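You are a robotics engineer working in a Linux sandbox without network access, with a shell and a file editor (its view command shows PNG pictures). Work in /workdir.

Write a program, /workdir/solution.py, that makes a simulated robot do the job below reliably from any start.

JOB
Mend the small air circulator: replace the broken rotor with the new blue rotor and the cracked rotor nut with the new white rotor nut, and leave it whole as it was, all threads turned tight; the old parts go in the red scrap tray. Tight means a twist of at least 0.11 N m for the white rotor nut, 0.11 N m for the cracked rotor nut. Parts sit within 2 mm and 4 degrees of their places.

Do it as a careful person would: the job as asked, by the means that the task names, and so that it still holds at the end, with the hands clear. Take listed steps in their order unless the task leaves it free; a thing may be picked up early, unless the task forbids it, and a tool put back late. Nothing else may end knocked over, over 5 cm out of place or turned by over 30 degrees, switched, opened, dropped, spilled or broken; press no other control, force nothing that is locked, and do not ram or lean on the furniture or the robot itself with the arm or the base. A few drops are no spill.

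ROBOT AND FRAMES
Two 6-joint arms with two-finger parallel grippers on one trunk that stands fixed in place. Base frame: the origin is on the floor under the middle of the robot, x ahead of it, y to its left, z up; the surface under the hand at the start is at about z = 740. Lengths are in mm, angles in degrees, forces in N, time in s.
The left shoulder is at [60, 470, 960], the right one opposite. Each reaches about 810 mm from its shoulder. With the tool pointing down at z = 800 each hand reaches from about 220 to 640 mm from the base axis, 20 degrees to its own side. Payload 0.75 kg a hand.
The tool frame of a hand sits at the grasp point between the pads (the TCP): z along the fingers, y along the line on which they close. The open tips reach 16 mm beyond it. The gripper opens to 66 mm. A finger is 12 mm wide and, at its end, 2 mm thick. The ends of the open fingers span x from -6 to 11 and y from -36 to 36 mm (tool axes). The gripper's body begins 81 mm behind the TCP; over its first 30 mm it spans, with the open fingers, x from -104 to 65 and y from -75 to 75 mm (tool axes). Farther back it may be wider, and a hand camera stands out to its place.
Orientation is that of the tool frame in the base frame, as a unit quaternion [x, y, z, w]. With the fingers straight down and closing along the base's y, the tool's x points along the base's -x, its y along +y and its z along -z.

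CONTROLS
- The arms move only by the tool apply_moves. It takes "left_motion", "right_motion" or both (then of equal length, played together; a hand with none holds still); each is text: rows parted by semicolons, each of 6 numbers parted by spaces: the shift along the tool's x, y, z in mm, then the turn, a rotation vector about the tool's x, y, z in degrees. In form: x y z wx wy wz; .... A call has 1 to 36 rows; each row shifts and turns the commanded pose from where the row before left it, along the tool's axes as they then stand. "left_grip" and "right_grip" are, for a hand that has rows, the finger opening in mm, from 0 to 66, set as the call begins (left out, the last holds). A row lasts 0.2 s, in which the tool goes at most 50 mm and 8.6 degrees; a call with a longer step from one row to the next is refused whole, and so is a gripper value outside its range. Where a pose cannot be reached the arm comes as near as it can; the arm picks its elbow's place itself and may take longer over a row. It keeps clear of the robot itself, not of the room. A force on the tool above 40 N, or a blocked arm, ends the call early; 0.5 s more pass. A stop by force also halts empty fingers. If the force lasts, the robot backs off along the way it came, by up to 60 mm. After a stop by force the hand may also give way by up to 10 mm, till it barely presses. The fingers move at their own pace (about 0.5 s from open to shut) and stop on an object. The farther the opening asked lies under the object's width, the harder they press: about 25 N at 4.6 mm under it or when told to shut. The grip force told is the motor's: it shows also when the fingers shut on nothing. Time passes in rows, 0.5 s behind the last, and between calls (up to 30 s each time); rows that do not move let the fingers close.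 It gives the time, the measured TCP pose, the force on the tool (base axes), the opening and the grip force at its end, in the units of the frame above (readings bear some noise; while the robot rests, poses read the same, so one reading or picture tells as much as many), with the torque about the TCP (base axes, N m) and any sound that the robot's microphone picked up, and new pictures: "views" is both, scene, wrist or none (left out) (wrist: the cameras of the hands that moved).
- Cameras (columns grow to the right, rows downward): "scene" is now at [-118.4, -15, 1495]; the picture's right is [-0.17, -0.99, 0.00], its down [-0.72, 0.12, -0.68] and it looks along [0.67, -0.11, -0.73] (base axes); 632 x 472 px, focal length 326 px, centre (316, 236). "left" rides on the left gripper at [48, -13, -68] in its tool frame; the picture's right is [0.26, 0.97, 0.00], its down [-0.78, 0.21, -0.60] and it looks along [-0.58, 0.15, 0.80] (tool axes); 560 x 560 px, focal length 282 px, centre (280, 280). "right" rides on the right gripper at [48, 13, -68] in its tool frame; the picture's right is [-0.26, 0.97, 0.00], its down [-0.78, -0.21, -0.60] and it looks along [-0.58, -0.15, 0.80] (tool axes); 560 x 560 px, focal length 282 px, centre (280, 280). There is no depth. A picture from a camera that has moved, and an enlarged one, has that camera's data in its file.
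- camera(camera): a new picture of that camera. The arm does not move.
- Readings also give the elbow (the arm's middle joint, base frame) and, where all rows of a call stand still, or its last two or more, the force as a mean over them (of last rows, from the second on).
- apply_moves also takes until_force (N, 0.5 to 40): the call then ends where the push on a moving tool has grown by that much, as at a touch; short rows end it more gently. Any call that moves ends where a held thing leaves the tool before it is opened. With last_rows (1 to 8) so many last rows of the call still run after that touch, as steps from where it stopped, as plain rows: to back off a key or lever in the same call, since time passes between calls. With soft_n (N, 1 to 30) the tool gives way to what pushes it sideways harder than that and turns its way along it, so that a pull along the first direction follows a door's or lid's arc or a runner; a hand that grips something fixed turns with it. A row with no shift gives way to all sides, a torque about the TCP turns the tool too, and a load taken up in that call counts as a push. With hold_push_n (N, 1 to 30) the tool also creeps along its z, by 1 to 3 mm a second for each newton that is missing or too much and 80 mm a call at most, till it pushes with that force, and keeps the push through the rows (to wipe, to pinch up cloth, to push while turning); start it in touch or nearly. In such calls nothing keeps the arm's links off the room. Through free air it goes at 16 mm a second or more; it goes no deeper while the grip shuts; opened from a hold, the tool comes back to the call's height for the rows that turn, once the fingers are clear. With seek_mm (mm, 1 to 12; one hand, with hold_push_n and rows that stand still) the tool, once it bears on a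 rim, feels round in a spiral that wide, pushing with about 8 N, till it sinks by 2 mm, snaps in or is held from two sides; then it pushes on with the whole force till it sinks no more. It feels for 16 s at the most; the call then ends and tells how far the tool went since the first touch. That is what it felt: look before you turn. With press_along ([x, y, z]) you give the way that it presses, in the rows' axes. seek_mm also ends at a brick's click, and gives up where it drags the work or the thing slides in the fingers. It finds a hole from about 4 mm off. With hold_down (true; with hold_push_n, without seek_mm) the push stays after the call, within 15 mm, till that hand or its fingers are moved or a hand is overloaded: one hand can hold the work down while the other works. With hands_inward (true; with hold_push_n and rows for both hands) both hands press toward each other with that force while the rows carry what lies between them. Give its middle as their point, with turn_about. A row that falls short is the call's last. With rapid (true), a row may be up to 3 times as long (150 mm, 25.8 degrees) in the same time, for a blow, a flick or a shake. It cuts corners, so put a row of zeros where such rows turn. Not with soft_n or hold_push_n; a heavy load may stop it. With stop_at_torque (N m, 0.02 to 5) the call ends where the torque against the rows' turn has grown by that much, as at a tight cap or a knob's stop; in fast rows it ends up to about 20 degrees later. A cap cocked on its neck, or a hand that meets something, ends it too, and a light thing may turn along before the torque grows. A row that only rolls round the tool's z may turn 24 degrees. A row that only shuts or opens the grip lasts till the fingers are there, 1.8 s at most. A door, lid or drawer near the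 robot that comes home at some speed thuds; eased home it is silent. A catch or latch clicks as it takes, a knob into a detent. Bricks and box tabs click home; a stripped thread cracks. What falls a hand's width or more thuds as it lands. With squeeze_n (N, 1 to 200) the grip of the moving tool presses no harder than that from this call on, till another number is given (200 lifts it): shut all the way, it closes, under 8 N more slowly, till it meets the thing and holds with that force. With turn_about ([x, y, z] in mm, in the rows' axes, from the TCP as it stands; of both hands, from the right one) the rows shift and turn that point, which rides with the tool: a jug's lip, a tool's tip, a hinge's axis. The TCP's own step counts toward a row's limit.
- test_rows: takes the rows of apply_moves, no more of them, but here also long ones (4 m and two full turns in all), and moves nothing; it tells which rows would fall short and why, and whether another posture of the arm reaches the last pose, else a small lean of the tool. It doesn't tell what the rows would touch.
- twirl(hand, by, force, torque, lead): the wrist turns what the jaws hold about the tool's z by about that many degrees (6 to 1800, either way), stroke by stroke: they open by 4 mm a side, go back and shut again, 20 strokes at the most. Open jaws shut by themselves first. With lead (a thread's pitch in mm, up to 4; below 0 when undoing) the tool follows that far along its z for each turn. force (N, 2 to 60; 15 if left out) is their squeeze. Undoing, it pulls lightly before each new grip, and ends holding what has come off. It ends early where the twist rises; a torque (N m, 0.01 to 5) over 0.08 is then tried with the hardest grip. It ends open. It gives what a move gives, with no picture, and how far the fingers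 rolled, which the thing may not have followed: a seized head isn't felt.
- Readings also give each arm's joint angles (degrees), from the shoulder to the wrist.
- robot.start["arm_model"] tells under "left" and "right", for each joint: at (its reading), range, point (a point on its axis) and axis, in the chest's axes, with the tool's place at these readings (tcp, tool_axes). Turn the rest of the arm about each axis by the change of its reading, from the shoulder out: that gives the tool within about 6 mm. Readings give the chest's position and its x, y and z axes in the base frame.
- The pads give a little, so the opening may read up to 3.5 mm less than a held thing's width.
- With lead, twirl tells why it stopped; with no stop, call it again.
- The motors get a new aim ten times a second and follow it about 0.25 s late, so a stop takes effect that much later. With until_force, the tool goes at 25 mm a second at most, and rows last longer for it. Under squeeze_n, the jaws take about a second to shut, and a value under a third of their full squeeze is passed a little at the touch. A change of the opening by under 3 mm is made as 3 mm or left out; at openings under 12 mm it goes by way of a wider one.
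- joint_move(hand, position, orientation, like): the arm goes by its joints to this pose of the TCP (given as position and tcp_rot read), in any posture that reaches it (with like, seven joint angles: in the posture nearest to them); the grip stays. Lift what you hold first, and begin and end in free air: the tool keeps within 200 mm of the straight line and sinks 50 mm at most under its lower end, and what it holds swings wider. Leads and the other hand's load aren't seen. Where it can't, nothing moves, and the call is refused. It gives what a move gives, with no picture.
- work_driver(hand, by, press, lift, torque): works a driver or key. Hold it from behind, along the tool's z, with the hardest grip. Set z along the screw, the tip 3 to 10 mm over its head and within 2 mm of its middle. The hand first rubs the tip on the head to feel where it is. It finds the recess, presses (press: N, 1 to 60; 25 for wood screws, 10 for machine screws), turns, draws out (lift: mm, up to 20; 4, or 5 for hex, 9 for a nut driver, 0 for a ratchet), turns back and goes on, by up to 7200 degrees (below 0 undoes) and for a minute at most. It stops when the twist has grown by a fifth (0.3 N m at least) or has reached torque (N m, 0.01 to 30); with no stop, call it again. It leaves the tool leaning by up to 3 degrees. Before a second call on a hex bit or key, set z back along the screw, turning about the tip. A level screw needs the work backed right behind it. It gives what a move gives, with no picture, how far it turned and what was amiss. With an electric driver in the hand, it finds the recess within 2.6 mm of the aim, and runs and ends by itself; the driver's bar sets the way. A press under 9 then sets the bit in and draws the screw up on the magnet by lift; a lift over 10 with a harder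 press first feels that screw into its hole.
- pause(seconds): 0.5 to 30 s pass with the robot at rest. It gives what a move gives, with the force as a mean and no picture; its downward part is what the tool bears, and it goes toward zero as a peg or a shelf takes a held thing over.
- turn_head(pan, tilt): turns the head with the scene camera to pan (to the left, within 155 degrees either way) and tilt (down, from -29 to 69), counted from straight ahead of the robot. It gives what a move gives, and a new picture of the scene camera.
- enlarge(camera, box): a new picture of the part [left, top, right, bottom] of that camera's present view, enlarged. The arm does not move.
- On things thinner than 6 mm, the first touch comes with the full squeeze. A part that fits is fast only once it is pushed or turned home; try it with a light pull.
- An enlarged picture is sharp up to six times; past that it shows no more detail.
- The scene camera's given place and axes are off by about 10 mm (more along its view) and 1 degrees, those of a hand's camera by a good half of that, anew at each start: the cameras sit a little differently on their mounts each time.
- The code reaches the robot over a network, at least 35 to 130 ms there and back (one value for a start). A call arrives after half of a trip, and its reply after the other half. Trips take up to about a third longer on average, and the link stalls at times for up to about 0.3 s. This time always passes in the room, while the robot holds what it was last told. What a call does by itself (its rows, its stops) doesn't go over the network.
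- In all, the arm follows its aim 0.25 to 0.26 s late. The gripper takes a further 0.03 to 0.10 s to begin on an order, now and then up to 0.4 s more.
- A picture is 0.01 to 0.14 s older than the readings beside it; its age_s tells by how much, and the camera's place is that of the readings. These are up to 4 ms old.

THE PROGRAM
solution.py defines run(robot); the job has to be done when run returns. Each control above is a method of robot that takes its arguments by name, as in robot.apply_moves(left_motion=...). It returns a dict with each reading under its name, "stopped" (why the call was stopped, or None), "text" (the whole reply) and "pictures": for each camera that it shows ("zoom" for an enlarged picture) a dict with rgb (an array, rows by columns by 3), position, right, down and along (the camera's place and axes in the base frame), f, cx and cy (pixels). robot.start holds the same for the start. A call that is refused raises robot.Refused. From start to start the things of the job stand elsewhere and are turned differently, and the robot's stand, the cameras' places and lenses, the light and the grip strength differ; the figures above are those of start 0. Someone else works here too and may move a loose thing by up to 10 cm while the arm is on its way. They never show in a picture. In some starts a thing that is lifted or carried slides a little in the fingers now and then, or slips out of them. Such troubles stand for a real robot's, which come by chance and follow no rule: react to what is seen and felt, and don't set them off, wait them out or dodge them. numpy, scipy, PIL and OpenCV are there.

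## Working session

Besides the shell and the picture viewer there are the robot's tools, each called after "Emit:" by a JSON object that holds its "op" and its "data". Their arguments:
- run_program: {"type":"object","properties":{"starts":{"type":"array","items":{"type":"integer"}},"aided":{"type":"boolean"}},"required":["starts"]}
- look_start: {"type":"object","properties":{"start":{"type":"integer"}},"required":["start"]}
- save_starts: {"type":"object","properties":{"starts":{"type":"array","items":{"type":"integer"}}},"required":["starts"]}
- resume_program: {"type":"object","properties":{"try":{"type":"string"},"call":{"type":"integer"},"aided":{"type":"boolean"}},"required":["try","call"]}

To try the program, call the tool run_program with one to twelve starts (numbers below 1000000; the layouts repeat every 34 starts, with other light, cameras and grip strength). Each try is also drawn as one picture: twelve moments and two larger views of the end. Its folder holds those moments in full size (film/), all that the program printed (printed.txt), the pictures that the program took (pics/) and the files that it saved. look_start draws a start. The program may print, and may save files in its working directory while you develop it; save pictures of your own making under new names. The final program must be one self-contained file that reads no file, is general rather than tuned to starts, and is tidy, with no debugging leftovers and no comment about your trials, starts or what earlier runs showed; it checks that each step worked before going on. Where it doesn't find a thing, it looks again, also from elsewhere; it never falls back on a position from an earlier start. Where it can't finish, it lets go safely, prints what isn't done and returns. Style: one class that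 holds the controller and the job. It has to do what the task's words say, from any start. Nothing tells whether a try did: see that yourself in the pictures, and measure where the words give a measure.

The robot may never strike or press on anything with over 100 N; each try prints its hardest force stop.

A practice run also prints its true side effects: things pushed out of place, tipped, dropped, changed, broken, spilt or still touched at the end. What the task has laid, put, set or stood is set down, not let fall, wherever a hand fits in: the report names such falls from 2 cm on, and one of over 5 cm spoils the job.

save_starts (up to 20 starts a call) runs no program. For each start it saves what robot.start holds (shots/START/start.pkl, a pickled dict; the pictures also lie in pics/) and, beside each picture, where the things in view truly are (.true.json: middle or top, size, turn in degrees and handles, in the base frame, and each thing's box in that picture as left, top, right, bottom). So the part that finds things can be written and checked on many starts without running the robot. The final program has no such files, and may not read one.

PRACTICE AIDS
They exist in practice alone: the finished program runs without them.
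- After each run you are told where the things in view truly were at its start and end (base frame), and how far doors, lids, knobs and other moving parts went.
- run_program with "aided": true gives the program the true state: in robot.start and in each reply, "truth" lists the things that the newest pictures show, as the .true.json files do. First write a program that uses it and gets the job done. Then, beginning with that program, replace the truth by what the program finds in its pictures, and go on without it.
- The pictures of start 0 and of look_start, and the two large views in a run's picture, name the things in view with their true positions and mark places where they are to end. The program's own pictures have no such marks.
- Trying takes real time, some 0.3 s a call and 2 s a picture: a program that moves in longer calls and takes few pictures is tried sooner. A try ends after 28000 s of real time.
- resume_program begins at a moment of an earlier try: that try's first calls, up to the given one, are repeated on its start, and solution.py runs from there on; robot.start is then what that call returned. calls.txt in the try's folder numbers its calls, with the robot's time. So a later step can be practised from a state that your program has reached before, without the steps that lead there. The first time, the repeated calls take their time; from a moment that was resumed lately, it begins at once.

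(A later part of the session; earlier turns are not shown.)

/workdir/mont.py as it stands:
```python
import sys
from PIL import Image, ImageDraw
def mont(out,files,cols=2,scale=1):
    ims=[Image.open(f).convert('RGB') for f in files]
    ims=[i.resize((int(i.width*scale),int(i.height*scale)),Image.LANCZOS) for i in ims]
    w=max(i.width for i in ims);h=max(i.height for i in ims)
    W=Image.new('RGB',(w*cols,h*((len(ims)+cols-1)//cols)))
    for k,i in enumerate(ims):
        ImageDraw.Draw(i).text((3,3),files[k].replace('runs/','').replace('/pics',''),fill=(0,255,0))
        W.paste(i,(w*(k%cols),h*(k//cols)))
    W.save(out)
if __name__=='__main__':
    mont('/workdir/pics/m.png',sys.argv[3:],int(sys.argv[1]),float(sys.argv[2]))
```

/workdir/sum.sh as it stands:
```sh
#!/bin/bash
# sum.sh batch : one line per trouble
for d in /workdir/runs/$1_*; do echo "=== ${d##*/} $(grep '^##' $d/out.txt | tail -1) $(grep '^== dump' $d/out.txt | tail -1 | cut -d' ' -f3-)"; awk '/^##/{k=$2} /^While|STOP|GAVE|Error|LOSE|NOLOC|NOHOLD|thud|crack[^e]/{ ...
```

Emit:
{"op": "run_program", "data": {"starts": [50,320,39,363,345,411,459,461,209,435,318,206], "aided": true}}

```text
start 50: the program ran to its end; ended at 1105 s after 691 calls; force stops 0; side effects: none; picture: runs/119_start50/film.png
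truly, at the start (base frame, mm): blue rotor middle [520.0, 39.0, 763.0], turned -90.0 degrees; front guard middle [470.0, -135.0, 864.0], turned -90.0 degrees; white rotor nut middle [301.0, -111.0, 758.0], turned -113.0 degrees; guard pin middle [470.0, -227.0, 854.0], turned -90.0 degrees; broken rotor middle [463.0, -138.0, 835.0], turned -90.0 degrees; cracked rotor nut middle [470.0, -135.0, 858.0], turned -90.0 degrees; red scrap tray top [450.0, 219.0, 753.0], turned -90.0 degrees; fan parts board middle [450.0, -70.0, 750.0], turned -90.0 degrees; small fan body middle [470.0, -135.0, 804.0], turned -90.0 degrees; red scrap tray middle [450.0, 219.0, 760.0], turned -90.0 degrees
truly, at the end (base frame, mm): blue rotor middle [467.0, -138.0, 835.0], turned -133.0 degrees; front guard middle [469.0, -135.0, 864.0], turned -91.0 degrees; guard pin middle [471.0, -44.0, 854.0], turned -88.0 degrees; guard pin middle [468.0, -228.0, 854.0], turned -86.0 degrees; broken rotor middle [476.0, 208.0, 767.0], turned -35.0 degrees; cracked rotor nut middle [375.0, 216.0, 762.0], turned -27.0 degrees; red scrap tray top [450.0, 219.0, 753.0], turned -90.0 degrees; red scrap tray middle [450.0, 219.0, 760.0], turned -90.0 degrees; small fan body middle [469.0, -136.0, 804.0], turned -91.0 degrees

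start 320: the program ran to its end; ended at 989 s after 639 calls; force stops 0; side effects: none; picture: runs/119_start320/film.png
truly, at the start (base frame, mm): blue rotor middle [470.0, -61.0, 763.0], turned -90.0 degrees; front guard middle [420.0, -235.0, 864.0], turned -90.0 degrees; white rotor nut middle [383.0, -407.0, 758.0], turned 135.0 degrees; broken rotor middle [413.0, -238.0, 835.0], turned -90.0 degrees; cracked rotor nut middle [420.0, -235.0, 858.0], turned -90.0 degrees; red scrap tray top [400.0, 119.0, 753.0], turned -90.0 degrees; red scrap tray middle [400.0, 119.0, 760.0], turned -90.0 degrees; fan parts board middle [400.0, -170.0, 750.0], turned -90.0 degrees; small fan body middle [420.0, -235.0, 804.0], turned -90.0 degrees
truly, at the end (base frame, mm): blue rotor middle [419.0, -239.0, 835.0], turned -103.0 degrees; front guard middle [420.0, -236.0, 864.0], turned -92.0 degrees; guard pin middle [422.0, -144.0, 854.0], turned -87.0 degrees; guard pin middle [418.0, -328.0, 854.0], turned -103.0 degrees; broken rotor middle [424.0, 112.0, 767.0], turned -34.0 degrees; cracked rotor nut middle [324.0, 118.0, 762.0], turned -30.0 degrees; red scrap tray top [400.0, 119.0, 753.0], turned -90.0 degrees; small fan body middle [420.0, -236.0, 804.0], turned -92.0 degrees; fan parts board middle [400.0, -170.0, 750.0], turned -90.0 degrees; red scrap tray middle [400.0, 119.0, 760.0], turned -90.0 degrees

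start 39: the program ran to its end; ended at 1130 s after 718 calls; force stops 0; side effects: none; picture: runs/119_start39/film.png
truly, at the start (base frame, mm): blue rotor middle [520.0, 39.0, 763.0], turned -90.0 degrees; front guard middle [470.0, -135.0, 864.0], turned -90.0 degrees; white rotor nut middle [303.0, -200.0, 758.0], turned 144.0 degrees; guard pin middle [470.0, -227.0, 854.0], turned -90.0 degrees; broken rotor middle [463.0, -138.0, 835.0], turned -90.0 degrees; cracked rotor nut middle [470.0, -135.0, 858.0], turned -90.0 degrees; red scrap tray top [450.0, 219.0, 753.0], turned -90.0 degrees; red scrap tray middle [450.0, 219.0, 760.0], turned -90.0 degrees; fan parts board middle [450.0, -70.0, 750.0], turned -90.0 degrees; small fan body middle [470.0, -135.0, 804.0], turned -90.0 degrees
truly, at the end (base frame, mm): blue rotor middle [466.0, -139.0, 835.0], turned -155.0 degrees; front guard middle [468.0, -137.0, 864.0], turned -92.0 degrees; white rotor nut middle [468.0, -137.0, 858.0], turned 105.0 degrees; guard pin middle [472.0, -45.0, 854.0], turned -81.0 degrees; guard pin middle [465.0, -229.0, 854.0], turned -102.0 degrees; broken rotor middle [473.0, 209.0, 767.0], turned -38.0 degrees; cracked rotor nut middle [375.0, 216.0, 762.0], turned -27.0 degrees; red scrap tray top [450.0, 219.0, 753.0], turned -90.0 degrees; red scrap tray middle [450.0, 219.0, 760.0], turned -90.0 degrees; small fan body middle [468.0, -137.0, 804.0], turned -92.0 degrees

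start 363: the program ran to its end; ended at 1414 s after 720 calls; force stops 0; side effects: none; picture: runs/119_start363/film.png
truly, at the start (base frame, mm): blue rotor middle [470.0, -11.0, 763.0], turned -90.0 degrees; front guard middle [420.0, -185.0, 864.0], turned -90.0 degrees; white rotor nut middle [396.0, -319.0, 758.0], turned -69.0 degrees; guard pin middle [420.0, -277.0, 854.0], turned -90.0 degrees; broken rotor middle [413.0, -188.0, 835.0], turned -90.0 degrees; cracked rotor nut middle [420.0, -185.0, 858.0], turned -90.0 degrees; red scrap tray top [400.0, 169.0, 753.0], turned -90.0 degrees; red scrap tray middle [400.0, 169.0, 760.0], turned -90.0 degrees; fan parts board middle [400.0, -120.0, 750.0], turned -90.0 degrees; small fan body middle [420.0, -185.0, 804.0], turned -90.0 degrees; small air circulator leaflet middle [712.0, -86.0, 873.0], turned -82.0 degrees
truly, at the end (base frame, mm): blue rotor middle [260.0, -47.0, 763.0], turned 176.0 degrees; front guard middle [397.0, -599.0, 761.0], turned -90.0 degrees; white rotor nut middle [396.0, -319.0, 758.0], turned -69.0 degrees; guard pin middle [398.0, -506.0, 752.0], turned -100.0 degrees; guard pin middle [397.0, -690.0, 752.0], turned -140.0 degrees; broken rotor middle [424.0, 159.0, 767.0], turned -38.0 degrees; cracked rotor nut middle [324.0, 165.0, 762.0], turned -25.0 degrees; red scrap tray top [400.0, 169.0, 753.0], turned -90.0 degrees; fan parts board middle [400.0, -120.0, 750.0], turned -90.0 degrees; small fan body middle [420.0, -185.0, 804.0], turned -90.0 degrees; red scrap tray middle [400.0, 169.0, 760.0], turned -90.0 degrees; small air circulator leaflet middle [712.0, -86.0, 873.0], turned -82.0 degrees

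start 345: the program ran to its end; ended at 1118 s after 742 calls; force stops 0; side effects: none; picture: runs/119_start345/film.png
truly, at the start (base frame, mm): blue rotor middle [520.0, 39.0, 763.0], turned -90.0 degrees; front guard middle [470.0, -135.0, 864.0], turned -90.0 degrees; white rotor nut middle [303.0, -200.0, 758.0], turned 144.0 degrees; guard pin middle [470.0, -43.0, 854.0], turned -90.0 degrees; guard pin middle [470.0, -227.0, 854.0], turned -90.0 degrees; broken rotor middle [463.0, -138.0, 835.0], turned -90.0 degrees; cracked rotor nut middle [470.0, -135.0, 858.0], turned -90.0 degrees; red scrap tray top [450.0, 219.0, 753.0], turned -90.0 degrees; fan parts board middle [450.0, -70.0, 750.0], turned -90.0 degrees; red scrap tray middle [450.0, 219.0, 760.0], turned -90.0 degrees; small fan body middle [470.0, -135.0, 804.0], turned -90.0 degrees
truly, at the end (base frame, mm): blue rotor middle [467.0, -138.0, 835.0], turned -132.0 degrees; front guard middle [469.0, -135.0, 864.0], turned -90.0 degrees; guard pin middle [469.0, -43.0, 854.0], turned -100.0 degrees; guard pin middle [469.0, -227.0, 854.0], turned -102.0 degrees; broken rotor middle [475.0, 208.0, 767.0], turned -37.0 degrees; cracked rotor nut middle [374.0, 217.0, 762.0], turned -27.0 degrees; red scrap tray top [450.0, 219.0, 753.0], turned -90.0 degrees; red scrap tray middle [450.0, 219.0, 760.0], turned -90.0 degrees; small fan body middle [469.0, -135.0, 804.0], turned -90.0 degrees

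start 411: the program ran to its end; ended at 1033 s after 641 calls; force stops 0; side effects: none; picture: runs/119_start411/film.png
truly, at the start (base frame, mm): blue rotor middle [470.0, -11.0, 763.0], turned -90.0 degrees; front guard middle [420.0, -185.0, 864.0], turned -90.0 degrees; white rotor nut middle [393.0, -373.0, 758.0], turned -152.0 degrees; guard pin middle [420.0, -93.0, 854.0], turned -90.0 degrees; guard pin middle [420.0, -277.0, 854.0], turned -90.0 degrees; broken rotor middle [413.0, -188.0, 835.0], turned -90.0 degrees; cracked rotor nut middle [420.0, -185.0, 858.0], turned -90.0 degrees; red scrap tray top [400.0, 169.0, 753.0], turned -90.0 degrees; red scrap tray middle [400.0, 169.0, 760.0], turned -90.0 degrees; fan parts board middle [400.0, -120.0, 750.0], turned -90.0 degrees; small fan body middle [420.0, -185.0, 804.0], turned -90.0 degrees
truly, at the end (base frame, mm): blue rotor middle [417.0, -189.0, 835.0], turned -101.0 degrees; front guard middle [418.0, -186.0, 864.0], turned -90.0 degrees; guard pin middle [417.0, -94.0, 854.0], turned -90.0 degrees; guard pin middle [419.0, -278.0, 854.0], turned -98.0 degrees; broken rotor middle [427.0, 157.0, 767.0], turned -35.0 degrees; cracked rotor nut middle [325.0, 165.0, 762.0], turned -28.0 degrees; red scrap tray top [400.0, 169.0, 753.0], turned -90.0 degrees; small fan body middle [418.0, -186.0, 804.0], turned -90.0 degrees; red scrap tray middle [400.0, 169.0, 760.0], turned -90.0 degrees; fan parts board middle [400.0, -120.0, 750.0], turned -90.0 degrees

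start 459: the program ran to its end; ended at 1092 s after 697 calls; force stops 0; side effects: none; picture: runs/119_start459/film.png
truly, at the start (base frame, mm): blue rotor middle [570.0, -11.0, 763.0], turned -90.0 degrees; front guard middle [520.0, -185.0, 864.0], turned -90.0 degrees; white rotor nut middle [387.0, -115.0, 758.0], turned 53.0 degrees; guard pin middle [520.0, -93.0, 854.0], turned -90.0 degrees; guard pin middle [520.0, -277.0, 854.0], turned -90.0 degrees; broken rotor middle [513.0, -188.0, 835.0], turned -90.0 degrees; cracked rotor nut middle [520.0, -185.0, 858.0], turned -90.0 degrees; red scrap tray top [500.0, 169.0, 753.0], turned -90.0 degrees; red scrap tray middle [500.0, 169.0, 760.0], turned -90.0 degrees; fan parts board middle [500.0, -120.0, 750.0], turned -90.0 degrees; small fan body middle [520.0, -185.0, 804.0], turned -90.0 degrees
truly, at the end (base frame, mm): blue rotor middle [516.0, -187.0, 835.0], turned -149.0 degrees; front guard middle [519.0, -185.0, 864.0], turned -89.0 degrees; white rotor nut middle [519.0, -185.0, 858.0], turned 98.0 degrees; guard pin middle [518.0, -93.0, 854.0], turned -101.0 degrees; guard pin middle [520.0, -277.0, 854.0], turned -100.0 degrees; broken rotor middle [525.0, 159.0, 767.0], turned -37.0 degrees; cracked rotor nut middle [426.0, 165.0, 762.0], turned -38.0 degrees; red scrap tray top [500.0, 169.0, 753.0], turned -90.0 degrees; red scrap tray middle [500.0, 169.0, 760.0], turned -90.0 degrees; small fan body middle [519.0, -185.0, 804.0], turned -89.0 degrees

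start 461: the program ran to its end; ended at 1019 s after 650 calls; force stops 1, the hardest at 40 N; side effects: none; picture: runs/119_start461/film.png
truly, at the start (base frame, mm): blue rotor middle [470.0, 89.0, 763.0], turned -90.0 degrees; front guard middle [420.0, -85.0, 864.0], turned -90.0 degrees; white rotor nut middle [399.0, -265.0, 758.0], turned 4.0 degrees; guard pin middle [420.0, 7.0, 854.0], turned -90.0 degrees; guard pin middle [420.0, -177.0, 854.0], turned -90.0 degrees; broken rotor middle [413.0, -88.0, 835.0], turned -90.0 degrees; cracked rotor nut middle [420.0, -85.0, 858.0], turned -90.0 degrees; red scrap tray top [400.0, 269.0, 753.0], turned -90.0 degrees; red scrap tray middle [400.0, 269.0, 760.0], turned -90.0 degrees; fan parts board middle [400.0, -20.0, 750.0], turned -90.0 degrees; small fan body middle [420.0, -85.0, 804.0], turned -90.0 degrees
truly, at the end (base frame, mm): blue rotor middle [420.0, -88.0, 835.0], turned -103.0 degrees; front guard middle [421.0, -85.0, 864.0], turned -89.0 degrees; white rotor nut middle [421.0, -85.0, 858.0], turned 24.0 degrees; guard pin middle [419.0, 7.0, 854.0], turned -100.0 degrees; guard pin middle [422.0, -177.0, 854.0], turned -100.0 degrees; broken rotor middle [426.0, 258.0, 767.0], turned -93.0 degrees; cracked rotor nut middle [327.0, 263.0, 762.0], turned -5.0 degrees; red scrap tray top [400.0, 269.0, 753.0], turned -90.0 degrees; red scrap tray middle [400.0, 269.0, 760.0], turned -90.0 degrees; small fan body middle [421.0, -85.0, 804.0], turned -89.0 degrees

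start 209: the program ran to its end; ended at 1157 s after 722 calls; force stops 0; side effects: none; picture: runs/119_start209/film.png
truly, at the start (base frame, mm): blue rotor middle [520.0, 39.0, 763.0], turned -90.0 degrees; front guard middle [470.0, -135.0, 864.0], turned -90.0 degrees; white rotor nut middle [303.0, -200.0, 758.0], turned 144.0 degrees; guard pin middle [470.0, -43.0, 854.0], turned -90.0 degrees; guard pin middle [470.0, -227.0, 854.0], turned -90.0 degrees; broken rotor middle [463.0, -138.0, 835.0], turned -90.0 degrees; cracked rotor nut middle [470.0, -135.0, 858.0], turned -90.0 degrees; red scrap tray top [450.0, 219.0, 753.0], turned -90.0 degrees; red scrap tray middle [450.0, 219.0, 760.0], turned -90.0 degrees; fan parts board middle [450.0, -70.0, 750.0], turned -90.0 degrees; small fan body middle [470.0, -135.0, 804.0], turned -90.0 degrees
truly, at the end (base frame, mm): blue rotor middle [466.0, -139.0, 835.0], turned -133.0 degrees; front guard middle [468.0, -135.0, 864.0], turned -90.0 degrees; white rotor nut middle [468.0, -136.0, 858.0], turned 104.0 degrees; guard pin middle [468.0, -44.0, 854.0], turned -102.0 degrees; guard pin middle [467.0, -228.0, 854.0], turned -79.0 degrees; broken rotor middle [474.0, 208.0, 767.0], turned -35.0 degrees; cracked rotor nut middle [377.0, 213.0, 762.0], turned -22.0 degrees; red scrap tray top [450.0, 219.0, 753.0], turned -90.0 degrees; red scrap tray middle [450.0, 219.0, 760.0], turned -90.0 degrees; small fan body middle [468.0, -136.0, 804.0], turned -90.0 degrees

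start 435: the program ran to its end; ended at 1099 s after 694 calls; force stops 1, the hardest at 40 N; side effects: none; picture: runs/119_start435/film.png
truly, at the start (base frame, mm): blue rotor middle [520.0, 39.0, 763.0], turned -90.0 degrees; front guard middle [470.0, -135.0, 864.0], turned -90.0 degrees; white rotor nut middle [313.0, -213.0, 758.0], turned 137.0 degrees; guard pin middle [470.0, -227.0, 854.0], turned -90.0 degrees; broken rotor middle [463.0, -138.0, 835.0], turned -90.0 degrees; cracked rotor nut middle [470.0, -135.0, 858.0], turned -90.0 degrees; red scrap tray top [450.0, 219.0, 753.0], turned -90.0 degrees; small fan body middle [470.0, -135.0, 804.0], turned -90.0 degrees; red scrap tray middle [450.0, 219.0, 760.0], turned -90.0 degrees; fan parts board middle [450.0, -70.0, 750.0], turned -90.0 degrees
truly, at the end (base frame, mm): blue rotor middle [466.0, -139.0, 835.0], turned -142.0 degrees; front guard middle [469.0, -136.0, 864.0], turned -92.0 degrees; guard pin middle [471.0, -44.0, 854.0], turned -81.0 degrees; guard pin middle [466.0, -228.0, 854.0], turned -90.0 degrees; broken rotor middle [473.0, 209.0, 767.0], turned -38.0 degrees; cracked rotor nut middle [377.0, 214.0, 762.0], turned -28.0 degrees; red scrap tray top [450.0, 219.0, 753.0], turned -90.0 degrees; red scrap tray middle [450.0, 219.0, 760.0], turned -90.0 degrees; small fan body middle [468.0, -136.0, 804.0], turned -92.0 degrees

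start 318: the program ran to its end; ended at 1122 s after 691 calls; force stops 0; side effects: none; picture: runs/119_start318/film.png
truly, at the start (base frame, mm): blue rotor middle [570.0, -61.0, 763.0], turned -90.0 degrees; front guard middle [520.0, -235.0, 864.0], turned -90.0 degrees; white rotor nut middle [499.0, -397.0, 758.0], turned -98.0 degrees; guard pin middle [520.0, -143.0, 854.0], turned -90.0 degrees; broken rotor middle [513.0, -238.0, 835.0], turned -90.0 degrees; cracked rotor nut middle [520.0, -235.0, 858.0], turned -90.0 degrees; red scrap tray top [500.0, 119.0, 753.0], turned -90.0 degrees; red scrap tray middle [500.0, 119.0, 760.0], turned -90.0 degrees; fan parts board middle [500.0, -170.0, 750.0], turned -90.0 degrees; small fan body middle [520.0, -235.0, 804.0], turned -90.0 degrees
truly, at the end (base frame, mm): blue rotor middle [519.0, -238.0, 835.0], turned -103.0 degrees; front guard middle [520.0, -235.0, 864.0], turned -90.0 degrees; guard pin middle [520.0, -143.0, 854.0], turned -98.0 degrees; guard pin middle [519.0, -327.0, 854.0], turned -102.0 degrees; broken rotor middle [523.0, 110.0, 767.0], turned -38.0 degrees; cracked rotor nut middle [422.0, 117.0, 762.0], turned -41.0 degrees; red scrap tray top [500.0, 119.0, 753.0], turned -90.0 degrees; small fan body middle [519.0, -235.0, 804.0], turned -90.0 degrees; fan parts board middle [500.0, -170.0, 750.0], turned -90.0 degrees

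start 206: the program ran to its end; ended at 1067 s after 674 calls; force stops 0; side effects: none; picture: runs/119_start206/film.png
truly, at the start (base frame, mm): blue rotor middle [520.0, -11.0, 763.0], turned -90.0 degrees; front guard middle [470.0, -185.0, 864.0], turned -90.0 degrees; white rotor nut middle [290.0, -371.0, 758.0], turned 149.0 degrees; guard pin middle [470.0, -277.0, 854.0], turned -90.0 degrees; broken rotor middle [463.0, -188.0, 835.0], turned -90.0 degrees; cracked rotor nut middle [470.0, -185.0, 858.0], turned -90.0 degrees; red scrap tray top [450.0, 169.0, 753.0], turned -90.0 degrees; red scrap tray middle [450.0, 169.0, 760.0], turned -90.0 degrees; fan parts board middle [450.0, -120.0, 750.0], turned -90.0 degrees; small fan body middle [470.0, -185.0, 804.0], turned -90.0 degrees; small air circulator leaflet middle [743.0, -48.0, 873.0], turned -94.0 degrees
truly, at the end (base frame, mm): blue rotor middle [468.0, -194.0, 835.0], turned -136.0 degrees; front guard middle [467.0, -186.0, 864.0], turned -92.0 degrees; white rotor nut middle [468.0, -187.0, 858.0], turned 153.0 degrees; guard pin middle [472.0, -95.0, 854.0], turned -90.0 degrees; guard pin middle [464.0, -279.0, 854.0], turned -73.0 degrees; broken rotor middle [474.0, 159.0, 767.0], turned -37.0 degrees; cracked rotor nut middle [375.0, 165.0, 762.0], turned -33.0 degrees; red scrap tray top [450.0, 169.0, 753.0], turned -90.0 degrees; small fan body middle [468.0, -187.0, 804.0], turned -92.0 degrees; red scrap tray middle [450.0, 169.0, 760.0], turned -90.0 degrees; fan parts board middle [450.0, -120.0, 750.0], turned -90.0 degrees
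```

```bash
cd /workdir && ./sum.sh 119 170 8; for r in runs/119_*; do echo $r; awk '/^## 6/{f=1} /^## 7/{f=0} f' $r/out.txt | grep -i "land guard  \|hold guard h" | cut -c1-200; done
```

```text
=== 119_start206 ## 8 checking the work s09 call 674 t 1067.1
=== 119_start209 ## 8 checking the work s09 call 722 t 1157.1
 [3] 323 NOLOC broken rotor h12 s0.09 o1 [-157.7 158.5 -1.6] y-11.0 t0.1 T [-107, 181, 0] y32 t0
 [3] While putting the broken rotor in the tray: the broken rotor isn't where it was seen.
=== 119_start318 ## 8 checking the work s09 call 691 t 1121.8
 [1] 108 NOLOC guard pin h21 s0.41 o0 [0.8 93.3 93.3] y-0.4 t0.1 T [0, 92, 94] y1 t0
=== 119_start320 ## 8 checking the work s09 call 639 t 989.1
=== 119_start345 ## 8 checking the work s09 call 742 t 1117.9
 [1] 107 NOLOC guard pin h20 s0.45 o0 [0.9 94.3 93.3] y-0.1 t0.1 T [0, 92, 94] y-6 t0
=== 119_start363 ## 4 fitting the blue rotor s04 call 313 t 519.6
 [4] STOP 330 apply_moves stopped in row 10 (right hand): the held thing left the tool; the commanded pose is now the measured one
 [4] LOSE blue rotor [18.4 53. 138.7] y-28.1 t0.8
 [4] While fitting the blue rotor: the blue rotor slipped out of the fingers.
 [4] 369 NOHOLD blue rotor h30 s0.32 o0 d [0. 0. -0.] [0. 0. 0.] [-159.6 141. 29.8] y35.2 t0.1 T [-163, 140, 19] y266 t179
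 [4] While fitting the blue rotor: the fingers didn't close on the blue rotor.
 [4] 434 NOHOLD blue rotor h29 s0.29 o1 d [0. 0. 0.] [0. 0. 0.] [-159.6 140.4 29.1] y37.8 t0.0 T [-163, 140, 19] y264 t180
 [4] While fitting the blue rotor: the fingers didn't close on the blue rotor.
 [4] While fitting the blue rotor: the fingers didn't close on the blue rotor.
=== 119_start39 ## 8 checking the work s09 call 718 t 1129.7
 [1] 108 NOLOC guard pin h27 s0.54 o0 [-0.2 92.1 93.3] y-0.1 t0.1 T [0, 92, 94] y11 t0
 [4] 364 NOLOC blue rotor h10 s0.10 o0 [-182.3 101.3 -0.2] y-76.6 t0.0 T [-77, 112, 0] y-20 t0
 [4] While fitting the blue rotor: the blue rotor isn't where it was seen.
=== 119_start411 ## 8 checking the work s09 call 641 t 1032.7
=== 119_start435 ## 8 checking the work s09 call 694 t 1099.3
 [1] STOP 76 apply_moves stopped in row 4 (right hand): the force on the tool passed its limit at 40 N (the readings are from after the
 [1] 110 NOLOC guard pin h18 s0.42 o0 [1.1 94. 93.4] y-0.2 t0.1 T [0, 92, 94] y11 t0
=== 119_start459 ## 8 checking the work s09 call 697 t 1092.0
 [1] 129 NOLOC guard pin h28 s0.49 o1 [-1.1 93. 93.4] y0.8 t0.2 T [-2, 92, 94] y-5 t0
=== 119_start461 ## 8 checking the work s09 call 650 t 1018.8
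 [1] STOP 76 apply_moves stopped in row 5 (right hand): the force on the tool passed its limit at 40 N (the readings are from after the
=== 119_start50 ## 8 checking the work s09 call 691 t 1104.7
 [1] 107 NOLOC guard pin h16 s0.37 o0 [1.7 94.3 93.3] y-0.3 t0.1 T [0, 92, 94] y0 t0
runs/119_start206
   587 hold guard h115 s0.88 o0 d [-0.1  0.2  0.2] [-0.6 -0.1  0.1] [ -1.1  -1.1 125.2] y-2.5 t0.2 T [-1, -1, 125] y-3 t0
   609 land guard  n19 z0 11 at [-0.8 -0.2 -0.7  0.1] end [-0.6 -0.2 -3.2  0.2] F2 <[ 2 10] A[399  76] z[2.  2.1] T[(-1, 1), (-2, 1)]> <[ 3 12] A[399  76] z[3.2 3.2] T[(-2, 1), (-3, 1)]>
runs/119_start209
   636 hold guard h108 s0.82 o5 d [-0.   0.2 -0.4] [-0.9 -0.2  6.1] [ -1.4  -0.7 118.7] y0.1 t0.2 T [-2, -1, 119] y0 t0
   658 land guard  n19 z0 12 at [ 0.1 -0.2 -0.4  0.5] end [ 0.  -0.  -4.4  0.4] F0 <[4 3] A[372 142] z[2.3 2.3] T[(-2, 0), (-2, 0)]> <[8 7] A[372 142] z[4.5 4.4] T[(-4, 0), (-4, 0)]>
runs/119_start318
   606 hold guard h106 s0.84 o0 d [-0.1 -0.1  0. ] [-0.9  0.   0.4] [ -1.4  -1.1 123.3] y-0.4 t0.3 T [-1, -1, 123] y0 t0
   629 land guard  n20 z0 12 at [ 0.2  0.3  0.4 -0. ] end [ 0.1  0.4 -3.8  0.1] F1 <[14 12] A[333  85] z[2.4 2.4] T[(-2, 0), (-2, 0)]> <[13  9] A[333  85] z[3.8 3.8] T[(-3, 0), (-4, 0)]>
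runs/119_start320
   557 hold guard h95 s0.94 o0 d [-0.1  0.   0.5] [-1.  -0.   0.1] [  0.3  -0.9 124.6] y-2.3 t0.2 T [0, -1, 124] y-2 t0
   579 land guard  n19 z0 12 at [-0.4 -0.3 -0.2  0.4] end [-0.2 -0.2 -3.   0.4] F1 <[1 1] A[257  40] z[2.2 1.5] T[(-2, 0), (-1, 0)]> <[1 7] A[257  40] z[3.3 2.8] T[(-3, 0), (-3, 0)]>
runs/119_start345
   649 hold guard h59 s0.78 o0 d [-0.4 -0.1  0.1] [-0.8  0.3  0.6] [ -1.1  -1.7 122.3] y-0.2 t0.3 T [-2, -2, 122] y0 t0
   675 land guard  n22 z0 15 at [ 0.2  0.1  0.8 -0.3] end [-0.4 -1.  -4.2  0.2] F-1 <[25 32] A[68 91] z[2.6 3.7] T[(-1, 7), (-2, 13)]> <[ 2 27] A[68 91] z[4.  4.5] T[(-3, 2), (-4, 0)]>
runs/119_start363
runs/119_start39
   637 hold guard h98 s0.88 o1 d [-0.  -0.3 -0. ] [-2.2  0.2 -0.1] [  1.3  -1.6 124. ] y-2.0 t0.1 T [1, -2, 124] y-2 t0
   656 land guard  n17 z0 12 at [-0.   0.   0.3 -0.2] end [-0.1  0.1 -3.2 -0.1] F-2 <[6 2] A[360  76] z[3.3 3.1] T[(-3, 0), (-3, 0)]>
runs/119_start411
   555 hold guard h98 s0.92 o0 d [ 0.1 -0.2 -0.5] [-1.2 -0.   0.2] [ -2.2  -1.5 122.8] y1.0 t0.6 T [-2, -2, 122] y1 t1
   581 land guard  n22 z0 13 at [ 0.9 -0.3  0.3  0.2] end [ 0.9  0.  -4.4 -0.1] F1 <[7 8] A[335  92] z[3.2 2.8] T[(-3, 0), (-3, 0)]> <[ 7 10] A[335  92] z[4.6 4.2] T[(-5, 0), (-4, 0)]>
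runs/119_start435
   606 hold guard h83 s0.74 o1 d [-0.   0.2 -0. ] [-0.4  0.   2.5] [ -0.2  -0.2 123.6] y-1.7 t0.2 T [0, 0, 123] y-2 t0
   628 land guard  n19 z0 12 at [-0.4 -0.4  0.2 -0.1] end [ 0.  -0.3 -3.6  0.1] F2 <[ 4 24] A[295 130] z[2.7 2.9] T[(-2, 0), (-3, 0)]> <[ 4 20] A[295 130] z[3.5 3.7] T[(-3, 0), (-4, 0)]>
runs/119_start459
   622 hold guard h93 s0.82 o0 d [ 0.2 -0.1  0.5] [-0.3  0.1 -0. ] [ -2.4  -0.1 122.9] y0.2 t0.5 T [-2, 0, 122] y0 t0
   639 land guard  n15 z0 12 at [ 0.  -0.1  0.9  0.1] end [-0.5  0.1 -3.1  0.1] F1 <[ 3 10] A[338  81] z[3.1 3.1] T[(-3, 0), (-3, 0)]>
runs/119_start461
   558 hold guard h94 s0.90 o0 d [-0.2 -0.4  0.3] [-1.6  0.2  0.3] [  2.8   0.3 124.3] y0.2 t0.5 T [3, 0, 124] y1 t0
   583 land guard  n21 z0 12 at [-2.1 -0.1 -0.2  0.2] end [ 0.   0.6 -3.5 -0.1] F3 <[2 4] A[286  85] z[3.1 2.8] T[(-3, 0), (-2, 0)]> <[ 3 11] A[286  85] z[3.9 3.2] T[(-3, 0), (-3, 0)]>
runs/119_start50
   605 hold guard h83 s0.85 o0 d [-0.4 -0.1  0.2] [-0.1  0.3 -0.1] [ -1.8  -2.5 125.5] y-1.1 t0.1 T [-2, -3, 125] y-1 t0
   628 land guard  n20 z0 12 at [ 0.6 -0.   0.6 -0.4] end [ 0.7  0.7 -3.9 -0. ] F1 <[ 4 50] A[321  12] z[2.5 3.5] T[(-2, 1), (-4, 1)]> <[ 5 12] A[321  12] z[3.8 4. ] T[(-3, 0), (-4, 0)]>
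```

```bash
cd /workdir && for r in runs/*/; do [ -f $r/out.txt ] || continue; grep -q "LOSE.*rotor" $r/out.txt || continue; grep -q "def main(s):$" $r/solution.py; f=$(grep -c -i "forced\|DROP" $r/solution.py); echo "$(basename $r) f$f $(grep -m1 'LOSE.*rotor' $r/out.txt | cut -c9-60) | $(grep -m1 'examine.*rotor' $r/out.txt | sed 's/.* T //' | cut -c1-50) $(grep -c 'GAVE UP' $r/out.txt)"; done | grep " f0 "; echo; grep -l "slipped" runs/*/printed.txt | while read f; do echo "$f $(grep slipped $f | sed 's/.*: the //' | tr '\n' ' ') $(tail -1 $f | cut -c1-30)"; done; grep -l "dump s09" runs/*/out.txt | wc -l
```

```text
runs/076_start36/printed.txt guard slipped out of the fingers. guard slipped out of the fingers.  Not done: fitting the guard; p
runs/096_start325/printed.txt broken rotor slipped out of the fingers.  The air circulator is mended.
runs/108_start417/printed.txt guard slipped out of the fingers.  The air circulator is mended.
runs/112_start438/printed.txt guard slipped out of the fingers. guard slipped out of the fingers.  Not done: fitting the guard; p
runs/116_start462/printed.txt blue rotor slipped out of the fingers.  The air circulator is mended.
136
```

```bash
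cd /workdir && awk '/^## 4/{f=1} f' runs/119_start363/out.txt | grep -v "loc fan" | cut -c1-170 | head -30; python3 mont.py 1 0.9 $(ls runs/119_start363/x_*.jpg | head -2)
```

```text
## 4 fitting the blue rotor
   316 approach right blue rotor hd 49 lean 10 roll 0
   320 loc blue rotor h130 s1.00 o1 [ 50.  177.7  -0.3] y-21.4 t0.0 T [50, 174, 0] y0 t0
   326 lower [ 50.8 177.6  23.6] to 23.4/1: [ 50.8 177.6]
   shut 327 pt [ 50.5 179.3  23.9] lag [ 0.   0.   0.1 -0.2  0.1 -0.2] F [3.1 3.7 1.2] Mz -0.04 gap 30.1
  STOP 330 apply_moves stopped in row 10 (right hand): the held thing left the tool; the commanded pose is now the measured one
   LOSE blue rotor [ 18.4  53.  138.7] y-28.1 t0.8
  SETBACK 331 [('blue rotor', 'fallen', '[18.6 53.3  0. ] y0.0 t0.0', '[116, 109, 0] y243 t180')]
While fitting the blue rotor: the blue rotor slipped out of the fingers.
   357 examine blue rotor s0.62 mid [119.1 108.6  23.2] t2 T [([116.0, 109.0, 14.0], 180)]
   planfallen right rel 10 tool tilt 11 q [39. 57. 49.  1. 60.  1.] room 5
   planfallen right rel 10 tool tilt 11 q [39. 57. 49.  1. 60.  1.] room 5
   363 lower [119.3 109.5  34.8] to 33.5/1: 30.6/1.9 [116.9 107.4]
   shut 364 pt [117.2 106.7  30.3] lag [-0.2  0.4 -0.3 -0.2 -0.1  0.1] F [-8.5 -5.5  0.2] Mz -0.06 gap 29.4
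   369 NOHOLD blue rotor h30 s0.32 o0 d [ 0.  0. -0.] [0. 0. 0.] [-159.6  141.    29.8] y35.2 t0.1 T [-163, 140, 19] y266 t179
   search blue rotor [-158.  140.    0.] y28.9 t0.0 T [-163, 140, 0] y266 t180
   389 examine blue rotor s0.65 mid [-160.5  139.5   23.8] t0 T [([-163.0, 140.0, 14.0], 180)]
   planfallen right rel 0 tool tilt 0 q [65. 36. 90.  2. 52.  4.] room 48
   planfallen right rel 0 tool tilt 0 q [65. 36. 90.  2. 52.  4.] room 48
   396 lower [-161.3  138.9   33.2] to 32.8/1: [-161.3  138.9]
   shut 398 pt [-161.   139.7   33.1] lag [-0.  -0.   0.   0.1  0.1 -0.1] F [-0.8 -1.5  0. ] Mz -0.01 gap 44.5
  SETBACK 398 []
While fitting the blue rotor: the fingers didn't close on the blue rotor.
   search blue rotor [-160.  140.    0.] y32.3 t0.0 T [-163, 140, 0] y266 t180
   424 examine blue rotor s0.64 mid [-160.4  139.7   23.9] t0 T [([-163.0, 140.0, 14.0], 180)]
   planfallen right rel 0 tool tilt 0 q [65. 36. 90.  2. 52.  7.] room 49
   planfallen right rel 0 tool tilt 0 q [65. 36. 90.  2. 52.  7.] room 49
   430 lower [-160.4  138.7   33.9] to 32.9/1: 32.0/0.8 [-161.4  139.1]
   shut 431 pt [-161.2  139.9   31.7] lag [ 0.1  0.4  0.   0.1  0.1 -0.1] F [-0.1 -0.8  1.8] Mz 0.04 gap 29.4
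   434 NOHOLD blue rotor h29 s0.29 o1 d [0. 0. 0.] [0. 0. 0.] [-159.6  140.4   29.1] y37.8 t0.0 T [-163, 140, 19] y264 t180
```

View /workdir/pics/m.png

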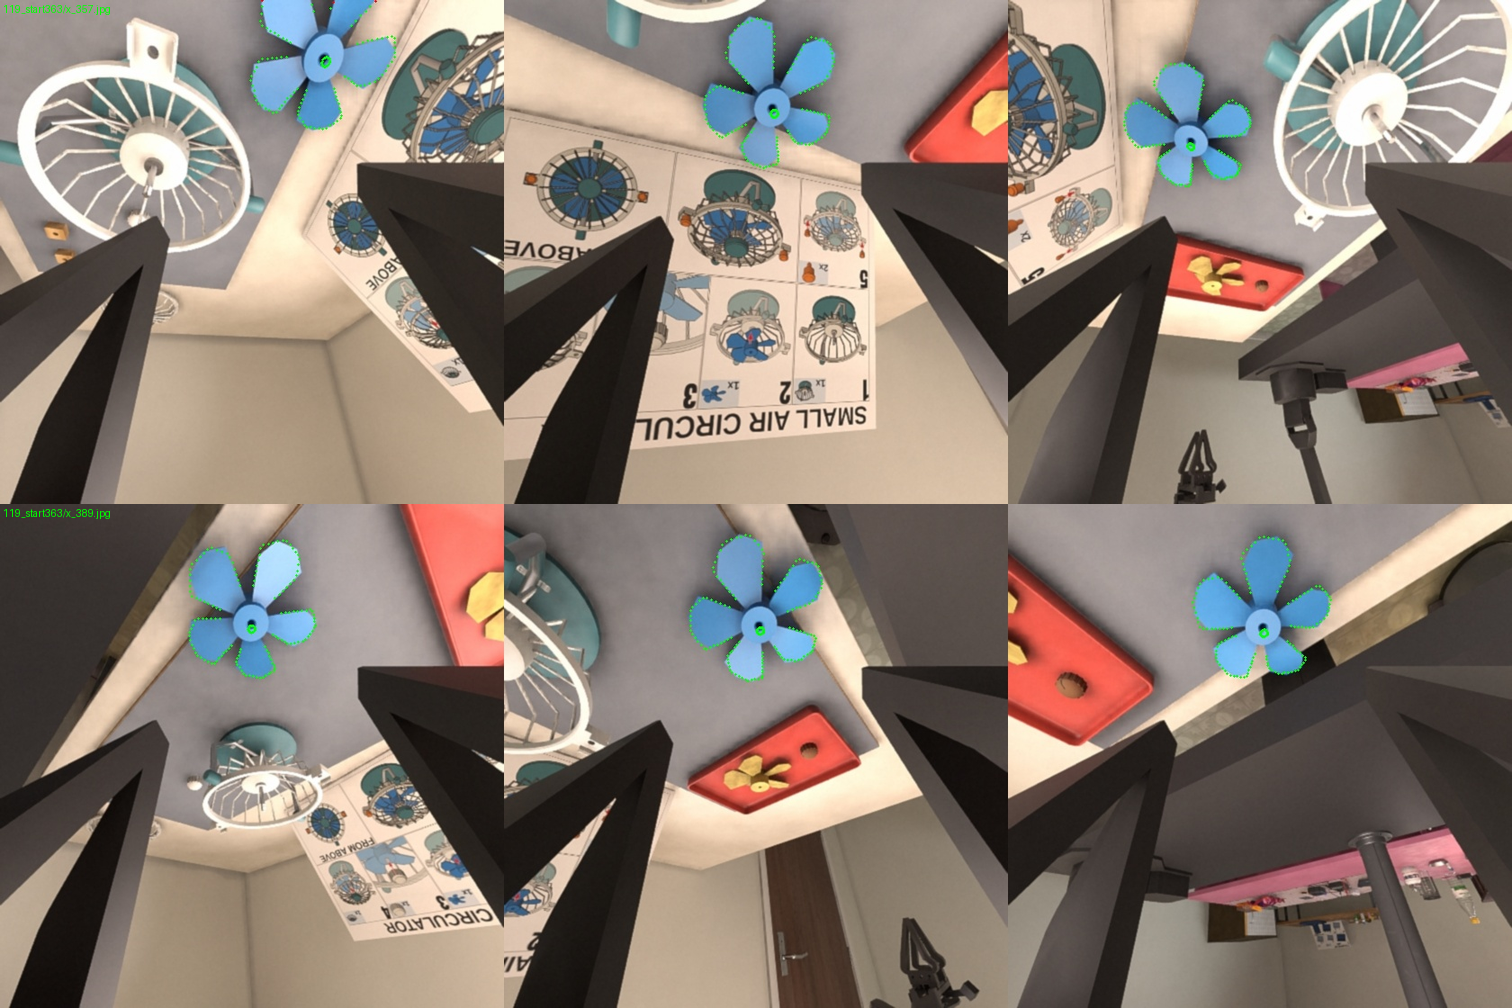

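```bash
cd /workdir && cat src/*.py | awk 'length>120' | head; wc -l src/*.py; cat fin.sh; ls; ls runs | tail -3
```

```text
   245 src/head.py
   777 src/job.py
   333 src/motion.py
   477 src/parts.py
   323 src/vision.py
  2155 total
#!/bin/bash
# build the final solution.py
cd /workdir; (cat src/head.py src/motion.py src/vision.py src/parts.py src/job.py; printf '\n\ndef run(robot):\n    Mender(robot).run()\n') > solution.py; python3 -m py_compile solution.py
__pycache__
dev
f.sh
fin.sh
g.sh
h.sh
k.sh
mk.sh
mont.py
old
pics
runs
shots
show.sh
solution.py
src
src_v1
src_v10
src_v11
src_v12
src_v13
src_v14
src_v15
src_v16
src_v17
src_v18
src_v19
src_v2
src_v3
src_v4
src_v5
src_v6
src_v7
src_v8
src_v9
start0
sum.sh
119_start459
119_start461
119_start50
```

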